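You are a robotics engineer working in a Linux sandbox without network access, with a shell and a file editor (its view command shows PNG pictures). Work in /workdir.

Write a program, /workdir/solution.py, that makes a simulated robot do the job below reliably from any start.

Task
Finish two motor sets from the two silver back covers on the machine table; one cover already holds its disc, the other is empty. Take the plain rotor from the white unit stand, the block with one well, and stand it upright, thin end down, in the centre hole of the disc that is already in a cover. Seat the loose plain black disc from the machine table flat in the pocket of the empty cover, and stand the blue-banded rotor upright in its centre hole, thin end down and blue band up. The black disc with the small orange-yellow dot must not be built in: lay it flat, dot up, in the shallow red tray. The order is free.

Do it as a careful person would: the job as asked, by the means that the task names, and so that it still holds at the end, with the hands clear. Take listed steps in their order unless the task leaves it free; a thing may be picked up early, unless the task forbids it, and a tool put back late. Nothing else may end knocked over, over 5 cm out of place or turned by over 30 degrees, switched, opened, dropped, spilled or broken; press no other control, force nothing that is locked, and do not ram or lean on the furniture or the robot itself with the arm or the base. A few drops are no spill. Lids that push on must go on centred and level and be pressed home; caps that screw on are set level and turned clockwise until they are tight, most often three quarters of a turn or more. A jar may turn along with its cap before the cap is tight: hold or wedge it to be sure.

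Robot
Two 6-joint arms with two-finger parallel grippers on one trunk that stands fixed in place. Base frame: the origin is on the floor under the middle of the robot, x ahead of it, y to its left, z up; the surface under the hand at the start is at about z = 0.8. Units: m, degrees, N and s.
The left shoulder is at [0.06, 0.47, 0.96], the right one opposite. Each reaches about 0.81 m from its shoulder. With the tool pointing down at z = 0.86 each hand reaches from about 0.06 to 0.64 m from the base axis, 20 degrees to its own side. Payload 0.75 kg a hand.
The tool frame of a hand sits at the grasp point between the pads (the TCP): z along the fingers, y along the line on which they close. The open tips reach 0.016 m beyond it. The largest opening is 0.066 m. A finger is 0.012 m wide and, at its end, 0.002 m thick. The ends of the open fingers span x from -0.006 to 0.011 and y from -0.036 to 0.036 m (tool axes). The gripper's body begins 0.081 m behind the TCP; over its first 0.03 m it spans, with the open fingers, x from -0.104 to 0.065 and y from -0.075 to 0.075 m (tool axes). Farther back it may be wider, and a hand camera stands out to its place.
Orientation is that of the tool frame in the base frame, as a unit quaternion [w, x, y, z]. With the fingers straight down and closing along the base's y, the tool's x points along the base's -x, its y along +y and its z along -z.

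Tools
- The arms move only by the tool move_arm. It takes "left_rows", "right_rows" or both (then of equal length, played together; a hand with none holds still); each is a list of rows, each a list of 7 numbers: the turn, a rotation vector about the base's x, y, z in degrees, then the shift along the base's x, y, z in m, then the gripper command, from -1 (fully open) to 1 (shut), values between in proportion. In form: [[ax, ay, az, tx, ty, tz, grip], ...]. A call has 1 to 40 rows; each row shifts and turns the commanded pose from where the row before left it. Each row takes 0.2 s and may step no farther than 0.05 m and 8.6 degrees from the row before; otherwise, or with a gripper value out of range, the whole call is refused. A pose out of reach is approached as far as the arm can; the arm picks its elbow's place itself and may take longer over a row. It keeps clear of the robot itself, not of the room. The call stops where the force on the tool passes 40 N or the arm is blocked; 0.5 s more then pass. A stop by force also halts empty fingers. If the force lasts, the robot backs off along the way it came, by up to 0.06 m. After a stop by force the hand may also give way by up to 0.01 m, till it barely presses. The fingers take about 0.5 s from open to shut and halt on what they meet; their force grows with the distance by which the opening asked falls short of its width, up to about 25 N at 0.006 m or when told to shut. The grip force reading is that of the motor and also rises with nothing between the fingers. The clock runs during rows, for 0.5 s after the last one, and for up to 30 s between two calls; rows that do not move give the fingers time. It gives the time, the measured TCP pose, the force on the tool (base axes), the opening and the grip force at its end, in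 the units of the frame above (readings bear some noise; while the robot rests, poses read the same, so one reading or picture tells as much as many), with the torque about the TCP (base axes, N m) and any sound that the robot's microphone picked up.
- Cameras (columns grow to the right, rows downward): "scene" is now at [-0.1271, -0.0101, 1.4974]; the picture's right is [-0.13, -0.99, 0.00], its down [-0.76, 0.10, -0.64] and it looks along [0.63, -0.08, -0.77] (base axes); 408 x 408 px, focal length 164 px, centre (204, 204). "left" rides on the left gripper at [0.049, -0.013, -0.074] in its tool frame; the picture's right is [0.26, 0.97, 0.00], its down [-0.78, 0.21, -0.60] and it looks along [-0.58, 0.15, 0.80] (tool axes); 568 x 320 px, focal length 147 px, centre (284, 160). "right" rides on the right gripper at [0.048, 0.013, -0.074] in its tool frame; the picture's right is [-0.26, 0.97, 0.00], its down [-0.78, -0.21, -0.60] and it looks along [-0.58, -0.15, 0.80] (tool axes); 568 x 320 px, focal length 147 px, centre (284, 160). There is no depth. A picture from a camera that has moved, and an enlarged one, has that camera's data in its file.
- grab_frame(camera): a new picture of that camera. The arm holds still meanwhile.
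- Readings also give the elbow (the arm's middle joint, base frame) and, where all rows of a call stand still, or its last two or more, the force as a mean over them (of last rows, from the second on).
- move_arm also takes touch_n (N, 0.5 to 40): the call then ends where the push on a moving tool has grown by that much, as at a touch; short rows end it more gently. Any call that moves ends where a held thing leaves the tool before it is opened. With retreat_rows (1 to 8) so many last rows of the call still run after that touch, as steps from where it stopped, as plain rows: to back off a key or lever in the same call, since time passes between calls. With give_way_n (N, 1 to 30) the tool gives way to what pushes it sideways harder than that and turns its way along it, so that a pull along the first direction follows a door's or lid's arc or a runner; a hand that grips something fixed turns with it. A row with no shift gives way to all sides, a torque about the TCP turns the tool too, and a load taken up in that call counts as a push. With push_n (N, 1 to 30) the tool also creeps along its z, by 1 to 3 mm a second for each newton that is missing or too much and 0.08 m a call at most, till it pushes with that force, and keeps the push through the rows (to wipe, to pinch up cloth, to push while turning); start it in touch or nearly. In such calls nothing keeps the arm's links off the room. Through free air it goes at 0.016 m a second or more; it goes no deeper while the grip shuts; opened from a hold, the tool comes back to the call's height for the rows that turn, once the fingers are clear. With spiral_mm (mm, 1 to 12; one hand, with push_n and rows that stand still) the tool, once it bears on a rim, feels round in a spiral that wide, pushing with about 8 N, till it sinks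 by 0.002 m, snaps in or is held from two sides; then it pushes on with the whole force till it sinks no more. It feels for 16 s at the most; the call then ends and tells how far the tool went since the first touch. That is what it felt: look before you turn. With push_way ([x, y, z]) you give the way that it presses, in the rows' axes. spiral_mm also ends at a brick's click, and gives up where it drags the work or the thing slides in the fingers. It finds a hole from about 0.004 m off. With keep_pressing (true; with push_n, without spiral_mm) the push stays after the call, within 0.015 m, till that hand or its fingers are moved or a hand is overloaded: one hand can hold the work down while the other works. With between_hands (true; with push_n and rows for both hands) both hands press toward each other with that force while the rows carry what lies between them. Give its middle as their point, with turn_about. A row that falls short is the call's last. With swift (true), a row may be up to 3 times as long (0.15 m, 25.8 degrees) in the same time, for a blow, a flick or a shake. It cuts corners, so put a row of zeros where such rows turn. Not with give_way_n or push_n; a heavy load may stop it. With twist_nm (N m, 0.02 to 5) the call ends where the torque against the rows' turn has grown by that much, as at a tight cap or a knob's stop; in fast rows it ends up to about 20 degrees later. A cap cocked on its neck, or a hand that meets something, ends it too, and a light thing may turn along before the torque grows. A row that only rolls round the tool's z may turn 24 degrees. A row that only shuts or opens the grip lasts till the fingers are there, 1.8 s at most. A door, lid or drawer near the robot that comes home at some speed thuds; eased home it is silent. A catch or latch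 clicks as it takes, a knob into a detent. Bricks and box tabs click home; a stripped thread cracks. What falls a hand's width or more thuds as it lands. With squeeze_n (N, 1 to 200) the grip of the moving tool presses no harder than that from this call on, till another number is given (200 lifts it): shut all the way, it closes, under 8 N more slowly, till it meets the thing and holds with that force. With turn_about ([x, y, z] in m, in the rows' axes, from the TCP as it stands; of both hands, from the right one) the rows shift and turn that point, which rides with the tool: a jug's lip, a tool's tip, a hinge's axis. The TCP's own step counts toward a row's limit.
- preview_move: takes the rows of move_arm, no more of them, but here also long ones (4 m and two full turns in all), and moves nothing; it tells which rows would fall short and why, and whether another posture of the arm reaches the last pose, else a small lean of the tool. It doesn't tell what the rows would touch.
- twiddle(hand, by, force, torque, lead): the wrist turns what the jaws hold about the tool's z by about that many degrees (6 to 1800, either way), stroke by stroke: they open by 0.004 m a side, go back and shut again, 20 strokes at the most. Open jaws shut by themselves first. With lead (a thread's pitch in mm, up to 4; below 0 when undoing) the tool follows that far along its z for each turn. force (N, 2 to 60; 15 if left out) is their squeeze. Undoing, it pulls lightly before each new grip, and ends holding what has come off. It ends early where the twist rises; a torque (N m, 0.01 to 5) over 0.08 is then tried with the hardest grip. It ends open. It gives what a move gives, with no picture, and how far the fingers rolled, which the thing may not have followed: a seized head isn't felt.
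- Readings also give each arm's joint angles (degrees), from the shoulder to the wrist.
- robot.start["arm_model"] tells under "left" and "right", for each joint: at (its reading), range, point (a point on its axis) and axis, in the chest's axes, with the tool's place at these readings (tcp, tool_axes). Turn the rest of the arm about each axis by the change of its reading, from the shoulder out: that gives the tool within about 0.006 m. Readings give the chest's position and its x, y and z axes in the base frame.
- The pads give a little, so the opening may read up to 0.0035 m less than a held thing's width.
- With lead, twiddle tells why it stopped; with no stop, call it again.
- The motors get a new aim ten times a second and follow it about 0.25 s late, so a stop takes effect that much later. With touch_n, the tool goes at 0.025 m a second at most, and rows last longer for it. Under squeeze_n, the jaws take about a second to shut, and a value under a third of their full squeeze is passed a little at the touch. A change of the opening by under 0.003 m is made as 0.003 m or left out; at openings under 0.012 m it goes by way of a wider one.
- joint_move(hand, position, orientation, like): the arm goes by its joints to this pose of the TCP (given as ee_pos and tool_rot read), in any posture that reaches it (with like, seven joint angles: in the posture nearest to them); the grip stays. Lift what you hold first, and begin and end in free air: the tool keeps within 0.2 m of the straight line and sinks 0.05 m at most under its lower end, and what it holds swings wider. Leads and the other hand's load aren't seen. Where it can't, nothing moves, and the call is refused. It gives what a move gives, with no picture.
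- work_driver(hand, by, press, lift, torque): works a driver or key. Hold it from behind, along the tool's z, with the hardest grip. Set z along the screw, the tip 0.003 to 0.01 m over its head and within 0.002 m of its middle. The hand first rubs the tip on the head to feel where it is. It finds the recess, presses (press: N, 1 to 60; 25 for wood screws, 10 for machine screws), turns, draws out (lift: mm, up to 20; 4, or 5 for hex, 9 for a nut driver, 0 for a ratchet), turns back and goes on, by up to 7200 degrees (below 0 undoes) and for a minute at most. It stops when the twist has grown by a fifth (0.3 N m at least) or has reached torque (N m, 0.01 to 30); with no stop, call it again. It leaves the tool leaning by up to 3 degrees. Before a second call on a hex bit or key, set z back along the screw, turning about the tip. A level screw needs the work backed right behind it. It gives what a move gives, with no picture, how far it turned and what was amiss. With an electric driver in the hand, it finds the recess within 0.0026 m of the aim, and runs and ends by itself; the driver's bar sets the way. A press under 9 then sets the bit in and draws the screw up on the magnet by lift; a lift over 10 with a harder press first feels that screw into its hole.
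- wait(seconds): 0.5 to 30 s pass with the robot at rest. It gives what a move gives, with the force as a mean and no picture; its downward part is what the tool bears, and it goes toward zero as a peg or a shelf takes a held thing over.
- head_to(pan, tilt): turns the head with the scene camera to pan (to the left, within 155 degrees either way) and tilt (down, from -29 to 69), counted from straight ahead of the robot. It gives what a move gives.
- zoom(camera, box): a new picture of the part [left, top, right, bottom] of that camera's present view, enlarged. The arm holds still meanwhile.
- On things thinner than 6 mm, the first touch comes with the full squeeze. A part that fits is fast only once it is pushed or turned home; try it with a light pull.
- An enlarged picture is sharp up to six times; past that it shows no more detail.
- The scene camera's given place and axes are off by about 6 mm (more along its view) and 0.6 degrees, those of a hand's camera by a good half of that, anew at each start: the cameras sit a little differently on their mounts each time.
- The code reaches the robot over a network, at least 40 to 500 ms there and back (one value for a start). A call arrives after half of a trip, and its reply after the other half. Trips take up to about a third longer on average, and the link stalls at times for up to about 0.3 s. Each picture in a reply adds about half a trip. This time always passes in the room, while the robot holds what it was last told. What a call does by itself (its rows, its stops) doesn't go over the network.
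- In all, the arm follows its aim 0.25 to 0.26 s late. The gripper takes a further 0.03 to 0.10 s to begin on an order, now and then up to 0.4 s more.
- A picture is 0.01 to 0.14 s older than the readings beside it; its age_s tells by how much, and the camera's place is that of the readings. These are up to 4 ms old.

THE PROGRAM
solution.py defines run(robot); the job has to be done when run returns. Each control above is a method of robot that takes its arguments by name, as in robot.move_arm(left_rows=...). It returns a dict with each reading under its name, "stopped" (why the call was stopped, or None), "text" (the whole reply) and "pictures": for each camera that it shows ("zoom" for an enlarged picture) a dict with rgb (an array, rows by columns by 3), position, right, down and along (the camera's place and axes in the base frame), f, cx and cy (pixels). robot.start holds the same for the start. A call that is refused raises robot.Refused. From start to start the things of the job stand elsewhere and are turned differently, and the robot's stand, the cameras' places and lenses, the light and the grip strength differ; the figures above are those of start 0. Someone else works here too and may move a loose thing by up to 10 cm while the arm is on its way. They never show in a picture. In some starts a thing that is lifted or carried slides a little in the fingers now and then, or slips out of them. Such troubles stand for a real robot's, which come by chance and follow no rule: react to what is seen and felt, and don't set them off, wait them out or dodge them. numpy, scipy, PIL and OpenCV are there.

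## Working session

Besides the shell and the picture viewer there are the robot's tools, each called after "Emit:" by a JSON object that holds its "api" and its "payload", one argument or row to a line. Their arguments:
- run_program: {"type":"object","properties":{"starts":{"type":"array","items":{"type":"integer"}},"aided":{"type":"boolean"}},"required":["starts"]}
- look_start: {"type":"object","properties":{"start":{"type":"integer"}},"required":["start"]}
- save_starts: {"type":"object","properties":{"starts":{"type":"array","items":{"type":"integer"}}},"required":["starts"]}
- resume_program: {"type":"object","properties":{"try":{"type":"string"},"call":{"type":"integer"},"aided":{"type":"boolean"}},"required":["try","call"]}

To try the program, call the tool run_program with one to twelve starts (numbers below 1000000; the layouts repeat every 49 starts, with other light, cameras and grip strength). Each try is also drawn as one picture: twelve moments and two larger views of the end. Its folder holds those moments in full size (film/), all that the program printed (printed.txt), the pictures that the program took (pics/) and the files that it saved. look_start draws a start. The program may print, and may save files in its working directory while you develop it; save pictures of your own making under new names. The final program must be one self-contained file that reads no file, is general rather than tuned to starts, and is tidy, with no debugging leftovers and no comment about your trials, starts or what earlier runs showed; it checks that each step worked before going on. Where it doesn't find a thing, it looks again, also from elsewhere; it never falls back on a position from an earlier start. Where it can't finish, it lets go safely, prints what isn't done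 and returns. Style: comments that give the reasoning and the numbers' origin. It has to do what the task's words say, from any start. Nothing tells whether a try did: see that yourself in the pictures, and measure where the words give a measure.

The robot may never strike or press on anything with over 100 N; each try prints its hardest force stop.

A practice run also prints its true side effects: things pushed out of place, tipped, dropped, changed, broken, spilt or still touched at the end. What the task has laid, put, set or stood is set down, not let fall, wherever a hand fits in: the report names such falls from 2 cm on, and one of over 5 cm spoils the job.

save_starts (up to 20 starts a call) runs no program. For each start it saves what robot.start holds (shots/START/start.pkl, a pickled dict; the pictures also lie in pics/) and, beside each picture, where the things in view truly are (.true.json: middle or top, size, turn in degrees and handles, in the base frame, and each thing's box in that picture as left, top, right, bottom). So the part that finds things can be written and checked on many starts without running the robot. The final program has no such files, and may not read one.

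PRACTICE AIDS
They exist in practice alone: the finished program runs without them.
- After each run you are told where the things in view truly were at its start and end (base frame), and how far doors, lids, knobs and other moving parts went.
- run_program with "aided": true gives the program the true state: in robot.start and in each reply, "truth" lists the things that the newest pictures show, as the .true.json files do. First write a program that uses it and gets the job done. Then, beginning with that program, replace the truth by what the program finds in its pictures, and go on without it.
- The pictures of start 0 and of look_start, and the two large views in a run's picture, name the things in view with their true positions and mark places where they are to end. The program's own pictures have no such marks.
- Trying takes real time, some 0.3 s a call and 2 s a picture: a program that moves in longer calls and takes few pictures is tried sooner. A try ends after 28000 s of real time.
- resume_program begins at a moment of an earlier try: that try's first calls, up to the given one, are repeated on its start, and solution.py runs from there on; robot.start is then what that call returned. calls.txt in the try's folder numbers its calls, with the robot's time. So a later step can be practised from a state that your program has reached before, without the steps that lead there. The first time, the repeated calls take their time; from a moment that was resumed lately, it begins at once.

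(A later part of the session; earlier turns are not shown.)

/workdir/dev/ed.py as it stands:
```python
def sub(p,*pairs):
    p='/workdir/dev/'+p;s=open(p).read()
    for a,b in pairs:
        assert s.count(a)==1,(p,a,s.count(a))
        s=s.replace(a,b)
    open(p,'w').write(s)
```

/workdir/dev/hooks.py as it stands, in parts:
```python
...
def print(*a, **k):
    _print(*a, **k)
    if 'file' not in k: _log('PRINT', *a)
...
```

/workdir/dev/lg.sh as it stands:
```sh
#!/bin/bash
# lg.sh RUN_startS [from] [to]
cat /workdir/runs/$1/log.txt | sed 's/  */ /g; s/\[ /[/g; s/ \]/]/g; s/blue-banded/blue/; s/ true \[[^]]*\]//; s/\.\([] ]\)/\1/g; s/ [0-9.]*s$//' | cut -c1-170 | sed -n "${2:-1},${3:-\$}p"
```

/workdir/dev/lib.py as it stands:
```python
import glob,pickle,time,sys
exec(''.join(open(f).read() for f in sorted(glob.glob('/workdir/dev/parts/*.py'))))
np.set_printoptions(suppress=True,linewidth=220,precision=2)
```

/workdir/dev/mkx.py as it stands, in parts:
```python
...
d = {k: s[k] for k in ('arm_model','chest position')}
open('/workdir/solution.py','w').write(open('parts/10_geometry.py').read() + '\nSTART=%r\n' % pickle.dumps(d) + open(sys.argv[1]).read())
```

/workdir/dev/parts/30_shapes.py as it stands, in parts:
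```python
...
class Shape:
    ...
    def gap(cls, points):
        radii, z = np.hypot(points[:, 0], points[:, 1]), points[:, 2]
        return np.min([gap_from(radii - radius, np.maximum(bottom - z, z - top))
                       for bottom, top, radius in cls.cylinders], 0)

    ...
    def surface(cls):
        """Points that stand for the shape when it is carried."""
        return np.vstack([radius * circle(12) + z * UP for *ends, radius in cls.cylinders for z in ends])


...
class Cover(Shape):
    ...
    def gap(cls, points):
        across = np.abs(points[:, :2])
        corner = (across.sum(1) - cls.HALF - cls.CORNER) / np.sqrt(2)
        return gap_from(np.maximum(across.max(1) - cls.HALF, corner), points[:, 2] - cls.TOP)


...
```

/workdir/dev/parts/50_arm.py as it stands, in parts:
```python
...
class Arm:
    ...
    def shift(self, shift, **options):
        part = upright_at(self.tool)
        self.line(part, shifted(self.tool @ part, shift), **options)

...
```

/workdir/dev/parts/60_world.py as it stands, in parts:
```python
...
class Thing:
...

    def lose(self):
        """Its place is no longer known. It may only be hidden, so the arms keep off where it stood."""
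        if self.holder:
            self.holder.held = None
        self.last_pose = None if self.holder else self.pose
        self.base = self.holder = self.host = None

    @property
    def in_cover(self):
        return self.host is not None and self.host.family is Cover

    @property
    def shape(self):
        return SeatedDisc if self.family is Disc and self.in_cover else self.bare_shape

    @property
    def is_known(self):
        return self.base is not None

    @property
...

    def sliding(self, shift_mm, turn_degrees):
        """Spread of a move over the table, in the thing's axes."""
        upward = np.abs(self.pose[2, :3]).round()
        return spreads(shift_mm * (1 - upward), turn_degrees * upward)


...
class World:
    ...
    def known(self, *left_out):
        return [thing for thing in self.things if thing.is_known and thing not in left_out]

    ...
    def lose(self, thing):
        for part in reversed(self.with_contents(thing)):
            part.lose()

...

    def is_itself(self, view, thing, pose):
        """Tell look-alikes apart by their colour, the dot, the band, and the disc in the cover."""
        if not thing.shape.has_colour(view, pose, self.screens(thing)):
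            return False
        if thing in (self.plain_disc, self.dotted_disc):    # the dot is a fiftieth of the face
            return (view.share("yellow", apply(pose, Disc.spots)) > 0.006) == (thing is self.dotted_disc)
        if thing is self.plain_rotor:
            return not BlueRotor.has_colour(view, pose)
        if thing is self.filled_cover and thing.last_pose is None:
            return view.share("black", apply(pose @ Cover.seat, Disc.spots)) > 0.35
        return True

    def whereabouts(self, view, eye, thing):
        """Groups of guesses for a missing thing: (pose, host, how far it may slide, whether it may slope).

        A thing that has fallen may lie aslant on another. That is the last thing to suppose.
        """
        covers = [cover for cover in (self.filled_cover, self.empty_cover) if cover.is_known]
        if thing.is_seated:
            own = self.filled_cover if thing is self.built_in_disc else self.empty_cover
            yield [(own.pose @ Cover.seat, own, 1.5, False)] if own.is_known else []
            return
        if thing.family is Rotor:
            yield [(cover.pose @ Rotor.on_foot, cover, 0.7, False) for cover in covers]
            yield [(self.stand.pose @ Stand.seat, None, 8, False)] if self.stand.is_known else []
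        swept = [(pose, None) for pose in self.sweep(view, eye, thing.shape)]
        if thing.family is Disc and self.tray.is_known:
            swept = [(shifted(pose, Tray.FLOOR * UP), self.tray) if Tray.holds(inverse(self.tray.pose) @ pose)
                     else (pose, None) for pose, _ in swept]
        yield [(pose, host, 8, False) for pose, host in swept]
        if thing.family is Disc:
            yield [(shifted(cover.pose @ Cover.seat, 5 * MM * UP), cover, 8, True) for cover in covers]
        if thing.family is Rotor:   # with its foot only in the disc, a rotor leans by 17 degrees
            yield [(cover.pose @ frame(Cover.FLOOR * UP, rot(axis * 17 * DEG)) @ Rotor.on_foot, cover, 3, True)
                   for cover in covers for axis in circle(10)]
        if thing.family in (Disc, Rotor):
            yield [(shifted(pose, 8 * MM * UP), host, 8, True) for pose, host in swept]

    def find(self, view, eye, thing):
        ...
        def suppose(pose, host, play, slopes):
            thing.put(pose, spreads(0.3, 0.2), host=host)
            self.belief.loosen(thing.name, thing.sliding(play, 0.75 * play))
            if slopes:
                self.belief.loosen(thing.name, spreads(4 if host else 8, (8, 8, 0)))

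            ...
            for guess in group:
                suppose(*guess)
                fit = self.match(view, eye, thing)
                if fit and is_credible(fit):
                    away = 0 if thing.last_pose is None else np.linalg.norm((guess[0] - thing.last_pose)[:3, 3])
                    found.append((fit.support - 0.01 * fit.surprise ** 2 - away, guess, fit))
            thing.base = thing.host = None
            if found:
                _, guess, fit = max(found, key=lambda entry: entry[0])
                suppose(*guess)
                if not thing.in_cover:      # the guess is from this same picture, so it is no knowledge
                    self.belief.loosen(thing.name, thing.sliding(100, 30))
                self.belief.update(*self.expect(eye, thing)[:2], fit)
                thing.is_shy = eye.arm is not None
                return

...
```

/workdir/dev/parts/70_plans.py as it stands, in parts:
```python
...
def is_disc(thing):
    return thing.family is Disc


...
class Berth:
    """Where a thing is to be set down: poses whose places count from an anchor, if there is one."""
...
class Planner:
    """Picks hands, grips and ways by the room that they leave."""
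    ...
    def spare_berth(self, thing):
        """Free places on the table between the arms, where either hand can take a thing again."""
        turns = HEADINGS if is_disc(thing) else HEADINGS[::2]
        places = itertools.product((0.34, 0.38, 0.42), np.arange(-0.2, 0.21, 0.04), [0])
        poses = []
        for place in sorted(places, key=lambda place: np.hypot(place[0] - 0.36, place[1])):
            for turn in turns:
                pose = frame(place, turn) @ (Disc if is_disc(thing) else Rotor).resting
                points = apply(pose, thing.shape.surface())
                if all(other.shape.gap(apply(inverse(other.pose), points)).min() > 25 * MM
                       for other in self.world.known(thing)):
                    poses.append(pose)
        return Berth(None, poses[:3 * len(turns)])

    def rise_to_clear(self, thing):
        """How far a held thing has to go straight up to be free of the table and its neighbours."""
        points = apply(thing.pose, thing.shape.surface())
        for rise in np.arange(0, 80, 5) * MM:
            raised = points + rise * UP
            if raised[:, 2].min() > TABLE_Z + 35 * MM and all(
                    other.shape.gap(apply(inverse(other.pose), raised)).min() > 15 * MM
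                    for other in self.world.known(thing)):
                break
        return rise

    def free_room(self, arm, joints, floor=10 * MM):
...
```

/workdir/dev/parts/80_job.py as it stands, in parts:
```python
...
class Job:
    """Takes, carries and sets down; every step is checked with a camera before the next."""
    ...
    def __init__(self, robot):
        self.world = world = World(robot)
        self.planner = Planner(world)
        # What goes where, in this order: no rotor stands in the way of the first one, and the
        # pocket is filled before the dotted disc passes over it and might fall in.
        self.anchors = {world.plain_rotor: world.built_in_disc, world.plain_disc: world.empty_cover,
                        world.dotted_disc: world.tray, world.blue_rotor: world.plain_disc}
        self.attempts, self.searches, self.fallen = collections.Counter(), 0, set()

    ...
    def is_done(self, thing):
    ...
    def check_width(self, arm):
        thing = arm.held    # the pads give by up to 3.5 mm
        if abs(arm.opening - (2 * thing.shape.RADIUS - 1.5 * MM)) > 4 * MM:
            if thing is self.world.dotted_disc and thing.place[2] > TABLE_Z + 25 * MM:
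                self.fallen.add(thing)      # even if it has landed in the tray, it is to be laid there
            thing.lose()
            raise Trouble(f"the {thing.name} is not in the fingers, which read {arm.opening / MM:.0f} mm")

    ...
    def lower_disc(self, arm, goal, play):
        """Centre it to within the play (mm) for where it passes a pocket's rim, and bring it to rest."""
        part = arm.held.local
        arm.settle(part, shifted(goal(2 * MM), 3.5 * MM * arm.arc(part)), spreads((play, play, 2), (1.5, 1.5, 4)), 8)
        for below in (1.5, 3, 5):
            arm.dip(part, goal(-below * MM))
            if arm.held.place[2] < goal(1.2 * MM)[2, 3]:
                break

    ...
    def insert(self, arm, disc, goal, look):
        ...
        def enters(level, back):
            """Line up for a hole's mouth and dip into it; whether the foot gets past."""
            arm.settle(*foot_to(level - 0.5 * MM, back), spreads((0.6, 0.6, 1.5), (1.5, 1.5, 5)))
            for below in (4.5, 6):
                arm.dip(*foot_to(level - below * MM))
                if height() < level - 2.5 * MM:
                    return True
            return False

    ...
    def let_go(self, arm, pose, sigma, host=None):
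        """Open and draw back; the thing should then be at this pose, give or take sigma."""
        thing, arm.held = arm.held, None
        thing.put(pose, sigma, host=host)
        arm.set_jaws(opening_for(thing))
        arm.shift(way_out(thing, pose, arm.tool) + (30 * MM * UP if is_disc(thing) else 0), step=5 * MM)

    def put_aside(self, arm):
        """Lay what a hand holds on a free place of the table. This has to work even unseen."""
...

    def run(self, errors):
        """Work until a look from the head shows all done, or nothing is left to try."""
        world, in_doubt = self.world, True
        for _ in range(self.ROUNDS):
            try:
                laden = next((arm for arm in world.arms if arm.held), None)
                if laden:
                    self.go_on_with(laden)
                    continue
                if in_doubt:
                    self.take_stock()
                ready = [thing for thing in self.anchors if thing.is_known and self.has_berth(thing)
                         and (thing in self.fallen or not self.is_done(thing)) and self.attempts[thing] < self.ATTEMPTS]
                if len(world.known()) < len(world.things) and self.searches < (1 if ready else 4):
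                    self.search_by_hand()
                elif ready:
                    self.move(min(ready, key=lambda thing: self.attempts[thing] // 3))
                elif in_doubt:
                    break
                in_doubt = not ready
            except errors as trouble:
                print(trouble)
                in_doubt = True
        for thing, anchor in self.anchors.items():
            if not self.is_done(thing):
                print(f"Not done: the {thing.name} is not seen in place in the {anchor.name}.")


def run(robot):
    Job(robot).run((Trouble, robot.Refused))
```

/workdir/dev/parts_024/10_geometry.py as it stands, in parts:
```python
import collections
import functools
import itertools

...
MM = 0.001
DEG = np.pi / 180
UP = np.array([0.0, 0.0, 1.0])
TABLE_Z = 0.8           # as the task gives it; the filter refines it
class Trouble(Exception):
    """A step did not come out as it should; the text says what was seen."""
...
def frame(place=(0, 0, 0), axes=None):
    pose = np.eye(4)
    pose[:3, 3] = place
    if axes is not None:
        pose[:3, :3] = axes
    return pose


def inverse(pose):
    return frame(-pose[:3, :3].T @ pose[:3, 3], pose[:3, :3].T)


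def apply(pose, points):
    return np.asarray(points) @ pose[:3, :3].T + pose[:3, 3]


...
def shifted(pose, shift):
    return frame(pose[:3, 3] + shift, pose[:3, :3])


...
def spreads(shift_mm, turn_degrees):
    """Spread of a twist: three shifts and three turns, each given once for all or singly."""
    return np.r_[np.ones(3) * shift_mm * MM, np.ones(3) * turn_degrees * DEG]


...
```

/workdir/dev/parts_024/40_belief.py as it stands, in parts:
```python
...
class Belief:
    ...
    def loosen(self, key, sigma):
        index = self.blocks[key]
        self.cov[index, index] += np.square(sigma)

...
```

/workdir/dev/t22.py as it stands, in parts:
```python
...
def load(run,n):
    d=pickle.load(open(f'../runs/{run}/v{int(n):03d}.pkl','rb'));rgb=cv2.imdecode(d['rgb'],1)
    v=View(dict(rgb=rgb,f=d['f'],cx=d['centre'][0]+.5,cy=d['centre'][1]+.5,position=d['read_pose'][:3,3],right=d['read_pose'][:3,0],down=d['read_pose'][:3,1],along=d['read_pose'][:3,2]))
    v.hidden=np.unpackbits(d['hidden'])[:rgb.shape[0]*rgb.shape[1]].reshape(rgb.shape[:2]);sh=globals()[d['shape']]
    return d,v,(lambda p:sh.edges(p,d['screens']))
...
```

```bash
cd /workdir/dev && ./lg.sh 025_start11 | awk '/TAKE plain disc/{p=1} /dip/{p=0} p' | cut -c1-170 | grep -E 'TAKE|travel|taken|line|HELD' ; python3 t22.py 025_start11 35 36; cp /tmp/m.png /tmp/m1.png; python3 t22.py 025_start13 100 103; python3 - <<'EOF'
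import cv2,numpy as np
a=cv2.imread('/tmp/m1.png');b=cv2.imread('/tmp/m.png');w=max(a.shape[1],b.shape[1])
cv2.imwrite('/tmp/m.png',np.vstack([np.pad(i,((0,0),(0,w-i.shape[1]),(0,0))) for i in (a,b)]))
EOF
ls ../runs/025_start11/film
```

```text
 79.6 c49 TAKE plain disc right lean 15
 86.0 c51 travel right to [367.2 -250.2 884.1] miss [-1.2 -0.1 1.4 -0 0 -0.1] q [42.3 7.8 116.9 -16.8 48.4 67.6] zero [0 0 0 0 0 0]
 88.9 c54 line miss [-0.9 0.5 -0.9 -0.1 -0.2] F [0 2 -2] over -5.7
 90.9 c56 line miss [0.2 -0.4 -0.5 0 0.1] F [1 2 -2] over -5.6
 95.3 c61 v028 right plain disc HELD ok f429 sup 0.98 n 90 sur 0.2 err [-2.8 1.6 -0.3] tilt 0.3/0
 95.3 c61 taken; grip error [-1 -0.1 0.2 0.2 0.2 0]
 98.6 c62 line miss [-0.6 0 0.6 0.1 0] F [1 1 -2] over -5.3
 98.6 c63 v029 right plain disc HELD ok f445 sup 0.96 n 88 sur 0.1 err [-2.5 1.7 0.3] tilt 0.4/0
 106.0 c64 travel right to [504.6 -65.1 875.8] miss [0.4 -0.6 -0.5 -0.1 0.3 -0.3] q [41.2 45.5 55.2 1.8 63.9 -1.7] zero [0.7 0.3 -0 -0.7 0.5 -1.4]
 106.0 c65 v030 right plain disc HELD ok f445 sup 0.91 n 84 sur 0.1 err [-4.2 3.3 -1.6] tilt 0.3/1
 106.0 c67 v033 right plain disc HELD ok f354 sup 0.92 n 85 sur 0.3 err [0.1 0.7 1] tilt 0.9/1
 108.5 c68 line miss [-0.6 0.5 -2.5 0.1 0.2] F [-11 -9 -6] over -1.1
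 108.5 c69 v034 right plain disc HELD ok f445 sup 0.82 n 75 sur 0.1 err [-0.3 1.4 0.4] tilt 0.3/1
 108.5 c70 v036 right plain disc HELD ok f343 sup 0.74 n 51 sur 0.7 err [-0.3 1.1 0.9] tilt 0.2/1
00_0s.png
01_11s.png
02_40s.png
03_59s.png
04_80s.png
05_99s.png
06_112s.png
07_134s.png
08_157s.png
09_191s.png
10_231s.png
11_255s.png
```

View /tmp/m.png

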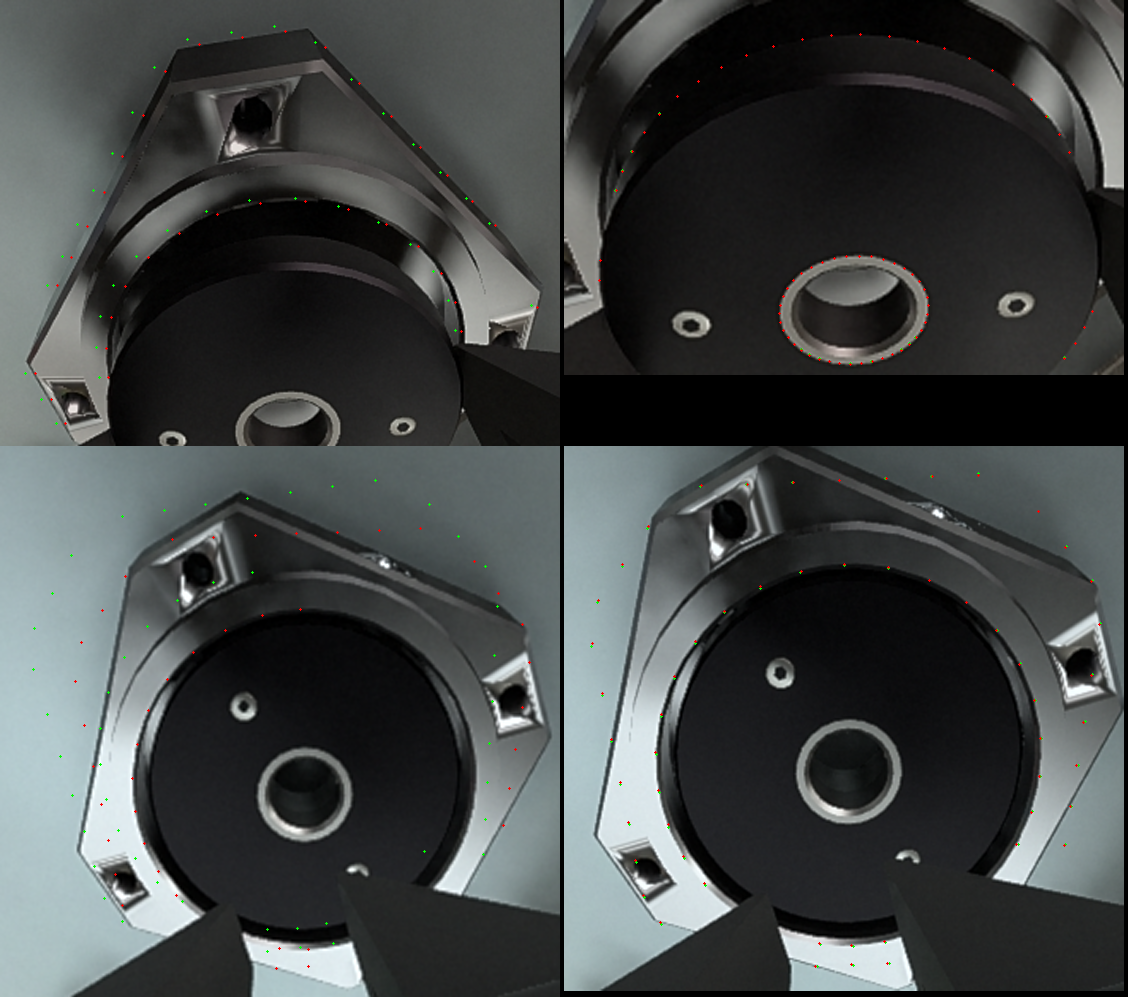

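```bash
cd /workdir/dev && cat > t23.py <<'EOF'
from lib import *
M=pickle.load(open(f'../runs/{sys.argv[1]}/moves.pkl','rb'))
for m in M:
    if int(sys.argv[2])<=m['call']<=int(sys.argv[3]):
        p=m['path'];print(m['call'],'want',(p[-1]-p[0])[:5]/DEG,'lead',(m['aim']-p[-1])[:5]/DEG,'got',(m['after']-p[0])[:5]/DEG,np.round(m['F']))
EOF
python3 t23.py 025_start11 68 79; cat t20.py | head -50; grep -n "move_arm" ../runs/025_start11/calls.txt | sed -n '30,32p' | cut -c1-300
```

```text
68 want [ 0.14  1.9   1.7   0.84 -3.31] lead [ 0.39  0.61 -0.61 -0.65 -0.34] got [ 0.16  2.09  1.79  1.02 -3.51] [-11.  -9.  -6.]
71 want [ 0.    0.59 -0.62  0.    0.  ] lead [ 0.21  0.47 -1.53 -0.9   0.05] got [-0.01  0.56 -0.64 -0.01 -0.31] [11. 10. -1.]
72 want [0.   0.   0.   0.   0.36] lead [ 0.21 -1.18 -1.04 -0.9   0.26] got [-0.   -0.01 -0.01 -0.01 -0.01] [ 7.  6. -4.]
73 want [0.06 0.   0.25 0.   0.  ] lead [ 0.37 -1.18 -0.62 -0.91  0.17] got [ 0.01 -0.08  0.45  0.   -0.36] [-2. -2. -5.]
74 want [0. 0. 0. 0. 0.] lead [ 0.24 -1.18 -1.12 -0.92  0.17] got [-0.    0.   -0.09  0.01  0.22] [-12. -10.  -6.]
75 want [0.   0.63 0.   0.   0.  ] lead [ 0.23  0.5  -1.21 -0.9   0.22] got [-0.01  0.11 -0.33 -0.    0.27] [ 1.  1. -1.]
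76 want [0.   0.82 0.   0.   0.  ] lead [ 0.23  0.51 -1.22 -0.9   0.23] got [ 0.03  0.11  0.01  0.01 -0.19] [-13. -12.  -4.]
77 want [0.   0.92 0.   0.   0.  ] lead [ 0.23  0.51 -1.23 -0.9   0.23] got [ 0.01  0.06 -0.12 -0.    0.1 ] [-19. -16.  -5.]
79 want [ 0.01 -2.46 -4.13 -0.14  6.59] lead [ 0.26 -2.42 -1.27 -0.98  0.45] got [-0.02 -2.47 -4.53 -0.1   6.37] [ 1.  0. -2.]
from lib import *
from scipy.optimize import least_squares
D=[];keys=[]
for run in sys.argv[1:]:
    S=pickle.load(open(f'{run}/start.pkl','rb'));M=pickle.load(open(f'{run}/moves.pkl','rb'))
    for side in('right','left'):
        C=Chain(S,side);w,x,y,z=S[side+'_tool_rot'];R=Rotation.from_quat([x,y,z,w]).as_matrix()
        ms=[m for m in M if m['side']==side and m['learn']]
        keys.append((run,side,rotvec(R.T@attitude(0,0))/DEG,S[side+'_ee_pos']))
        for m in ms:
            P,J=C.jacobian(m['after']);own,load=C.torques(m['after'],m['mass']);Ji=np.linalg.inv(J)
            moved=np.abs(m['after']-m['path'][0])>0.25*DEG
            D.append((len(keys)-1,(m['aim']-m['after'])/DEG,m['way'],moved&(np.abs(m['way'])>.9),own,load,Ji[:,3:]@P[:3,:3],Ji[:,:3]*MM/DEG))
K=len(keys)
def res(p,reg=True):
    play,pn,gown,gload,c0=p[:30].reshape(5,6);off=p[30:].reshape(K,6);r=[]
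    for k,y,way,ok,own,load,A,B in D:
        r.append((y-(way*(play+pn*np.abs(own+load))-gown*own-gload*load+c0+A@off[k,:3]+B@off[k,3:]))*ok)
    r=np.array(r)
    return np.r_[r.ravel(),p[:30]*0.1,(off/[1.5,1.5,1.5,6,6,6]).ravel()*.25] if reg else r
f=least_squares(res,np.zeros(30+6*K),loss='soft_l1',f_scale=.2);p=f.x
for n,v in zip('play playNm gown gload const'.split(),p[:30].reshape(5,6)):print(n,v)
for k,o in zip(keys,p[30:].reshape(K,6)):print(k[0][-12:],k[1],'start',k[2].round(1),k[3],'off',o.round(1),sum(d[0]==keys.index(k) for d in D) if 0 else '')
r=res(p,False);ok=np.array([d[3] for d in D]);print('rms',np.sqrt((r**2).sum(0)/ok.sum(0)),ok.sum(0))
64:64 106.0 s move_arm
68:68 108.5 s move_arm
71:71 110.4 s move_arm
```

```bash
cd /workdir/runs/025_start11 && python3 -c "
import cv2
a=cv2.imread('film/06_112s.png');print(a.shape)
h,w=a.shape[:2]
cv2.imwrite('/tmp/m.png',cv2.resize(a[int(h*.25):int(h*.55),int(w*.4):int(w*.8)],None,fx=5,fy=5,interpolation=cv2.INTER_CUBIC))"; cd ../../dev; ./lg.sh 025_start11 | awk '$1>105 && $1<109' | cut -c1-140
```

```text
(400, 640, 3)
 106.0 c64 travel right to [504.6 -65.1 875.8] miss [0.4 -0.6 -0.5 -0.1 0.3 -0.3] q [41.2 45.5 55.2 1.8 63.9 -1.7] zero [0.7 0.3 -0 -0.7 0.5
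 106.0 c65 v030 right plain disc HELD ok f445 sup 0.91 n 84 sur 0.1 err [-4.2 3.3 -1.6] tilt 0.3/1
 106.0 c66 v031 right empty cover ok f323 sup 0.88 n 46 sur 2.5 err [1.5 1.1 -0.1] tilt 0.0/0
 106.0 c67 v032 right stand ok f354 sup 1.00 n 31 sur 1.7 err [2 1 0.1] tilt 0.0/0
 106.0 c67 v033 right plain disc HELD ok f354 sup 0.92 n 85 sur 0.3 err [0.1 0.7 1] tilt 0.9/1
 108.5 c68 line miss [-0.6 0.5 -2.5 0.1 0.2] F [-11 -9 -6] over -1.1
 108.5 c69 v034 right plain disc HELD ok f445 sup 0.82 n 75 sur 0.1 err [-0.3 1.4 0.4] tilt 0.3/1
 108.5 c70 v035 right empty cover ok f343 sup 0.84 n 31 sur 1.4 err [1.3 1.2 -0.2] tilt 0.1/0
 108.5 c70 v036 right plain disc HELD ok f343 sup 0.74 n 51 sur 0.7 err [-0.3 1.1 0.9] tilt 0.2/1
```

View /tmp/m.png

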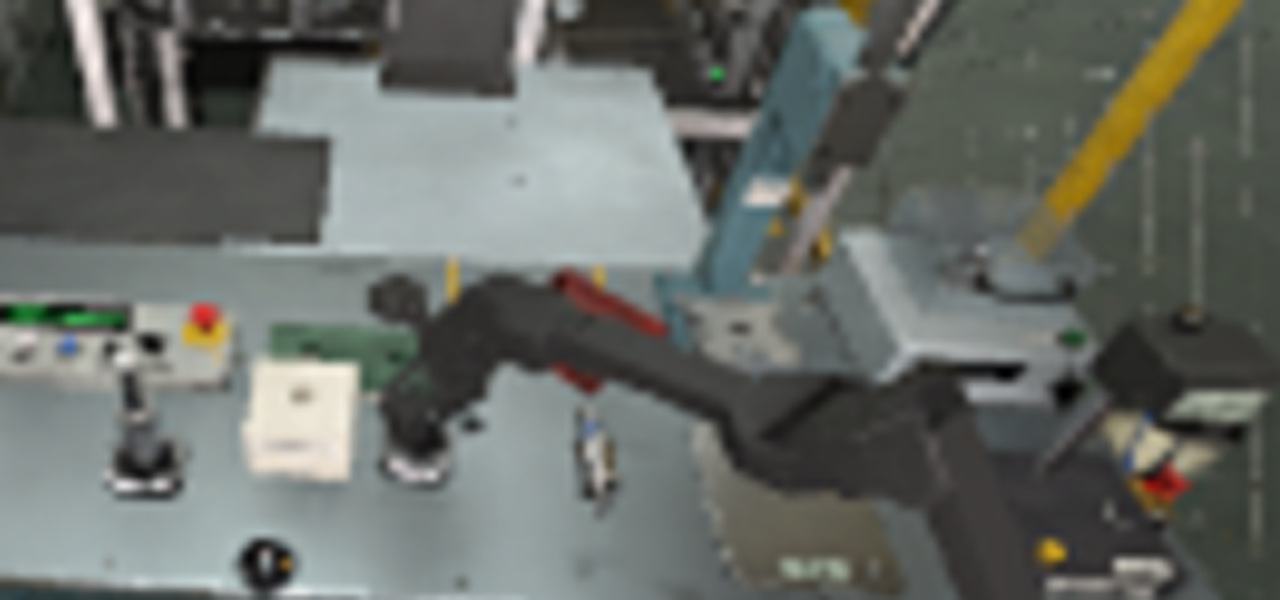

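```bash
cd /workdir/dev && python3 - <<'EOF'
from ed import sub
sub('parts/60_world.py',
('''        yield [(pose, host, 8, False) for pose, host in swept]
''','''        yield [(pose, host, 8, False) for pose, host in swept if self.is_free(thing, pose, -8 * MM)]
'''),
('''    def is_itself(self''','''    def is_free(self, thing, pose, least):
        """Whether a disc or rotor at this pose would be at least so far from all other things."""
        return thing.family not in (Disc, Rotor) or all(
            other.shape.gap(apply(inverse(other.pose) @ pose, thing.shape.surface())).min() > least
            for other in self.known(thing))

    def is_itself(self'''),
('''                _, guess, fit = max(found, key=lambda entry: entry[0])
                suppose(*guess)
''','''                _, (*guess, slopes), fit = max(found, key=lambda entry: entry[0])
                suppose(*guess, slopes)
'''),
('''                thing.is_shy = eye.arm is not None
''','''                if slopes:      # one view does not settle that
                    self.belief.loosen(thing.name, spreads(4, (5, 5, 0)))
                thing.is_shy = eye.arm is not None
'''))
sub('parts/70_plans.py',
('''        poses = []
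        for place in sorted(places, key=lambda place: np.hypot(place[0] - 0.36, place[1])):
            for turn in turns:
                pose = frame(place, turn) @ (Disc if is_disc(thing) else Rotor).resting
                points = apply(pose, thing.shape.surface())
                if all(other.shape.gap(apply(inverse(other.pose), points)).min() > 25 * MM
                       for other in self.world.known(thing)):
                    poses.append(pose)
        return Berth(None, poses[:3 * len(turns)])
''','''        poses = (frame(place, turn) @ thing.family.resting
                 for place in sorted(places, key=lambda place: np.hypot(place[0] - 0.36, place[1])) for turn in turns)
        free = (pose for pose in poses if self.world.is_free(thing, pose, 25 * MM))
        return Berth(None, list(itertools.islice(free, 3 * len(turns))))
'''),
('''        points = apply(thing.pose, thing.shape.surface())
        for rise in np.arange(0, 80, 5) * MM:
            raised = points + rise * UP
            if raised[:, 2].min() > TABLE_Z + 35 * MM and all(
                    other.shape.gap(apply(inverse(other.pose), raised)).min() > 15 * MM
                    for other in self.world.known(thing)):
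                break
        return rise
''','''        for rise in np.arange(0, 80, 5) * MM:
            if (thing.lowest + rise > TABLE_Z + 35 * MM
                    and self.world.is_free(thing, shifted(thing.pose, rise * UP), 15 * MM)):
                break
        return rise
'''))
sub('parts/60_world.py',('''    def sliding(self''','''    @property
    def lowest(self):
        return apply(self.pose, self.shape.surface())[:, 2].min()

    def sliding(self'''))
sub('parts/80_job.py',
('''            thing.lose()
            raise Trouble(f"the {thing.name} is not in the fingers''','''            if is_disc(thing):              # it may now hide the bearing
                self.world.empty_cover.bare_shape = Cover
            thing.lose()
            raise Trouble(f"the {thing.name} is not in the fingers'''),
("for below in (1.5, 3, 5):","for below in (1.5, 4, 8):"),
("for below in (4.5, 6):","for below in (4.5, 6, 9):"),
('''        for thing, anchor in self.anchors.items():
            if not self.is_done(thing):
                print(f"Not done: the {thing.name} is not seen in place in the {anchor.name}.")


def run(robot):
    Job(robot).run((Trouble, robot.Refused))
''','''
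    def wind_up(self):
        """Leave nothing in the hands and say what is missing. A load that cannot be laid aside
        is lowered where it is, until it meets something."""
        for arm in self.world.arms:
            if arm.held:
                with contextlib.suppress(*self.errors):
                    self.put_aside(arm)
            if arm.held:
                with contextlib.suppress(*self.errors):
                    arm.shift((TABLE_Z - arm.held.lowest) * UP, step=3 * MM, learn=False)
                with contextlib.suppress(*self.errors):
                    self.let_go(arm, arm.held.pose, spreads(5, 5))
        for thing, anchor in self.anchors.items():
            if not self.is_done(thing):
                print(f"Not done: the {thing.name} is not seen in place in the {anchor.name}.")


def run(robot):
    job = Job(robot)
    try:
        job.run()
    finally:
        job.wind_up()
'''),
("def run(self, errors):","def run(self):"),("except errors as trouble","except self.errors as trouble"),
("        self.planner = Planner(world)\n","        self.planner, self.errors = Planner(world), (Trouble, robot.Refused)\n"))
sub('parts/10_geometry.py',("import collections\n","import collections\nimport contextlib\n"))
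EOF
./build.sh; cat > st.sh <<'EOF'
#!/bin/bash
# st.sh RUN : one line of events per start
for d in /workdir/runs/$1_start*; do r=$(basename $d); echo "$r: $(./lg.sh $r | awk '/TAKE/{printf " T:%s%s/%s%s", substr($4,1,1), substr($5,1,1), substr($6,1,1), $8} /SET/{printf " S"} / dip /{printf "."} /PUSH/{printf " PUSH"} /ASIDE/{printf " ASIDE"} /SEARCH/{printf " SEARCH"} /STOCK/{printf " |"} /MISSING/{printf " miss:%s",$4} /PRINT/{printf " !"} /Traceback/{printf " CRASH"}')"; done
EOF
chmod +x st.sh; ./st.sh 025
```

```text
025_start11:  | T:pr/l45 S.. T:pd/r15 S... T:dd/r35 ! | T:dd/r35 S. T:br/r65 S ! S... |
025_start12:  | T:pr/l50 S... T:pd/r5 S. T:dd/r25 S ! ! | T:dd/r25 ! | T:dd/r35 S ! ! | T:br/r55 S ! ! | T:br/r60 S.. T:dd/r25 S. |
025_start13:  | T:pr/l45 S... T:pd/r5 ! | T:pd/r15 S ! ! miss:empty | SEARCH miss:empty miss:empty T:dd/r25 S. SEARCH | T:pd/r15 ! | PUSH T:br/r55 S.. |
025_start14:  | T:pr/l50 S.. T:pd/r5 S. T:dd/r25 S. T:br/r55 S... |
025_start15:  | T:pr/l45 S.... T:pd/r15 ! | T:pd/r5 S. T:dd/r25 S. T:br/r60 S.. |
025_start8:  | T:pr/l50 S... T:pd/r5 S. T:dd/r15 S. T:br/r60 S.. |
```

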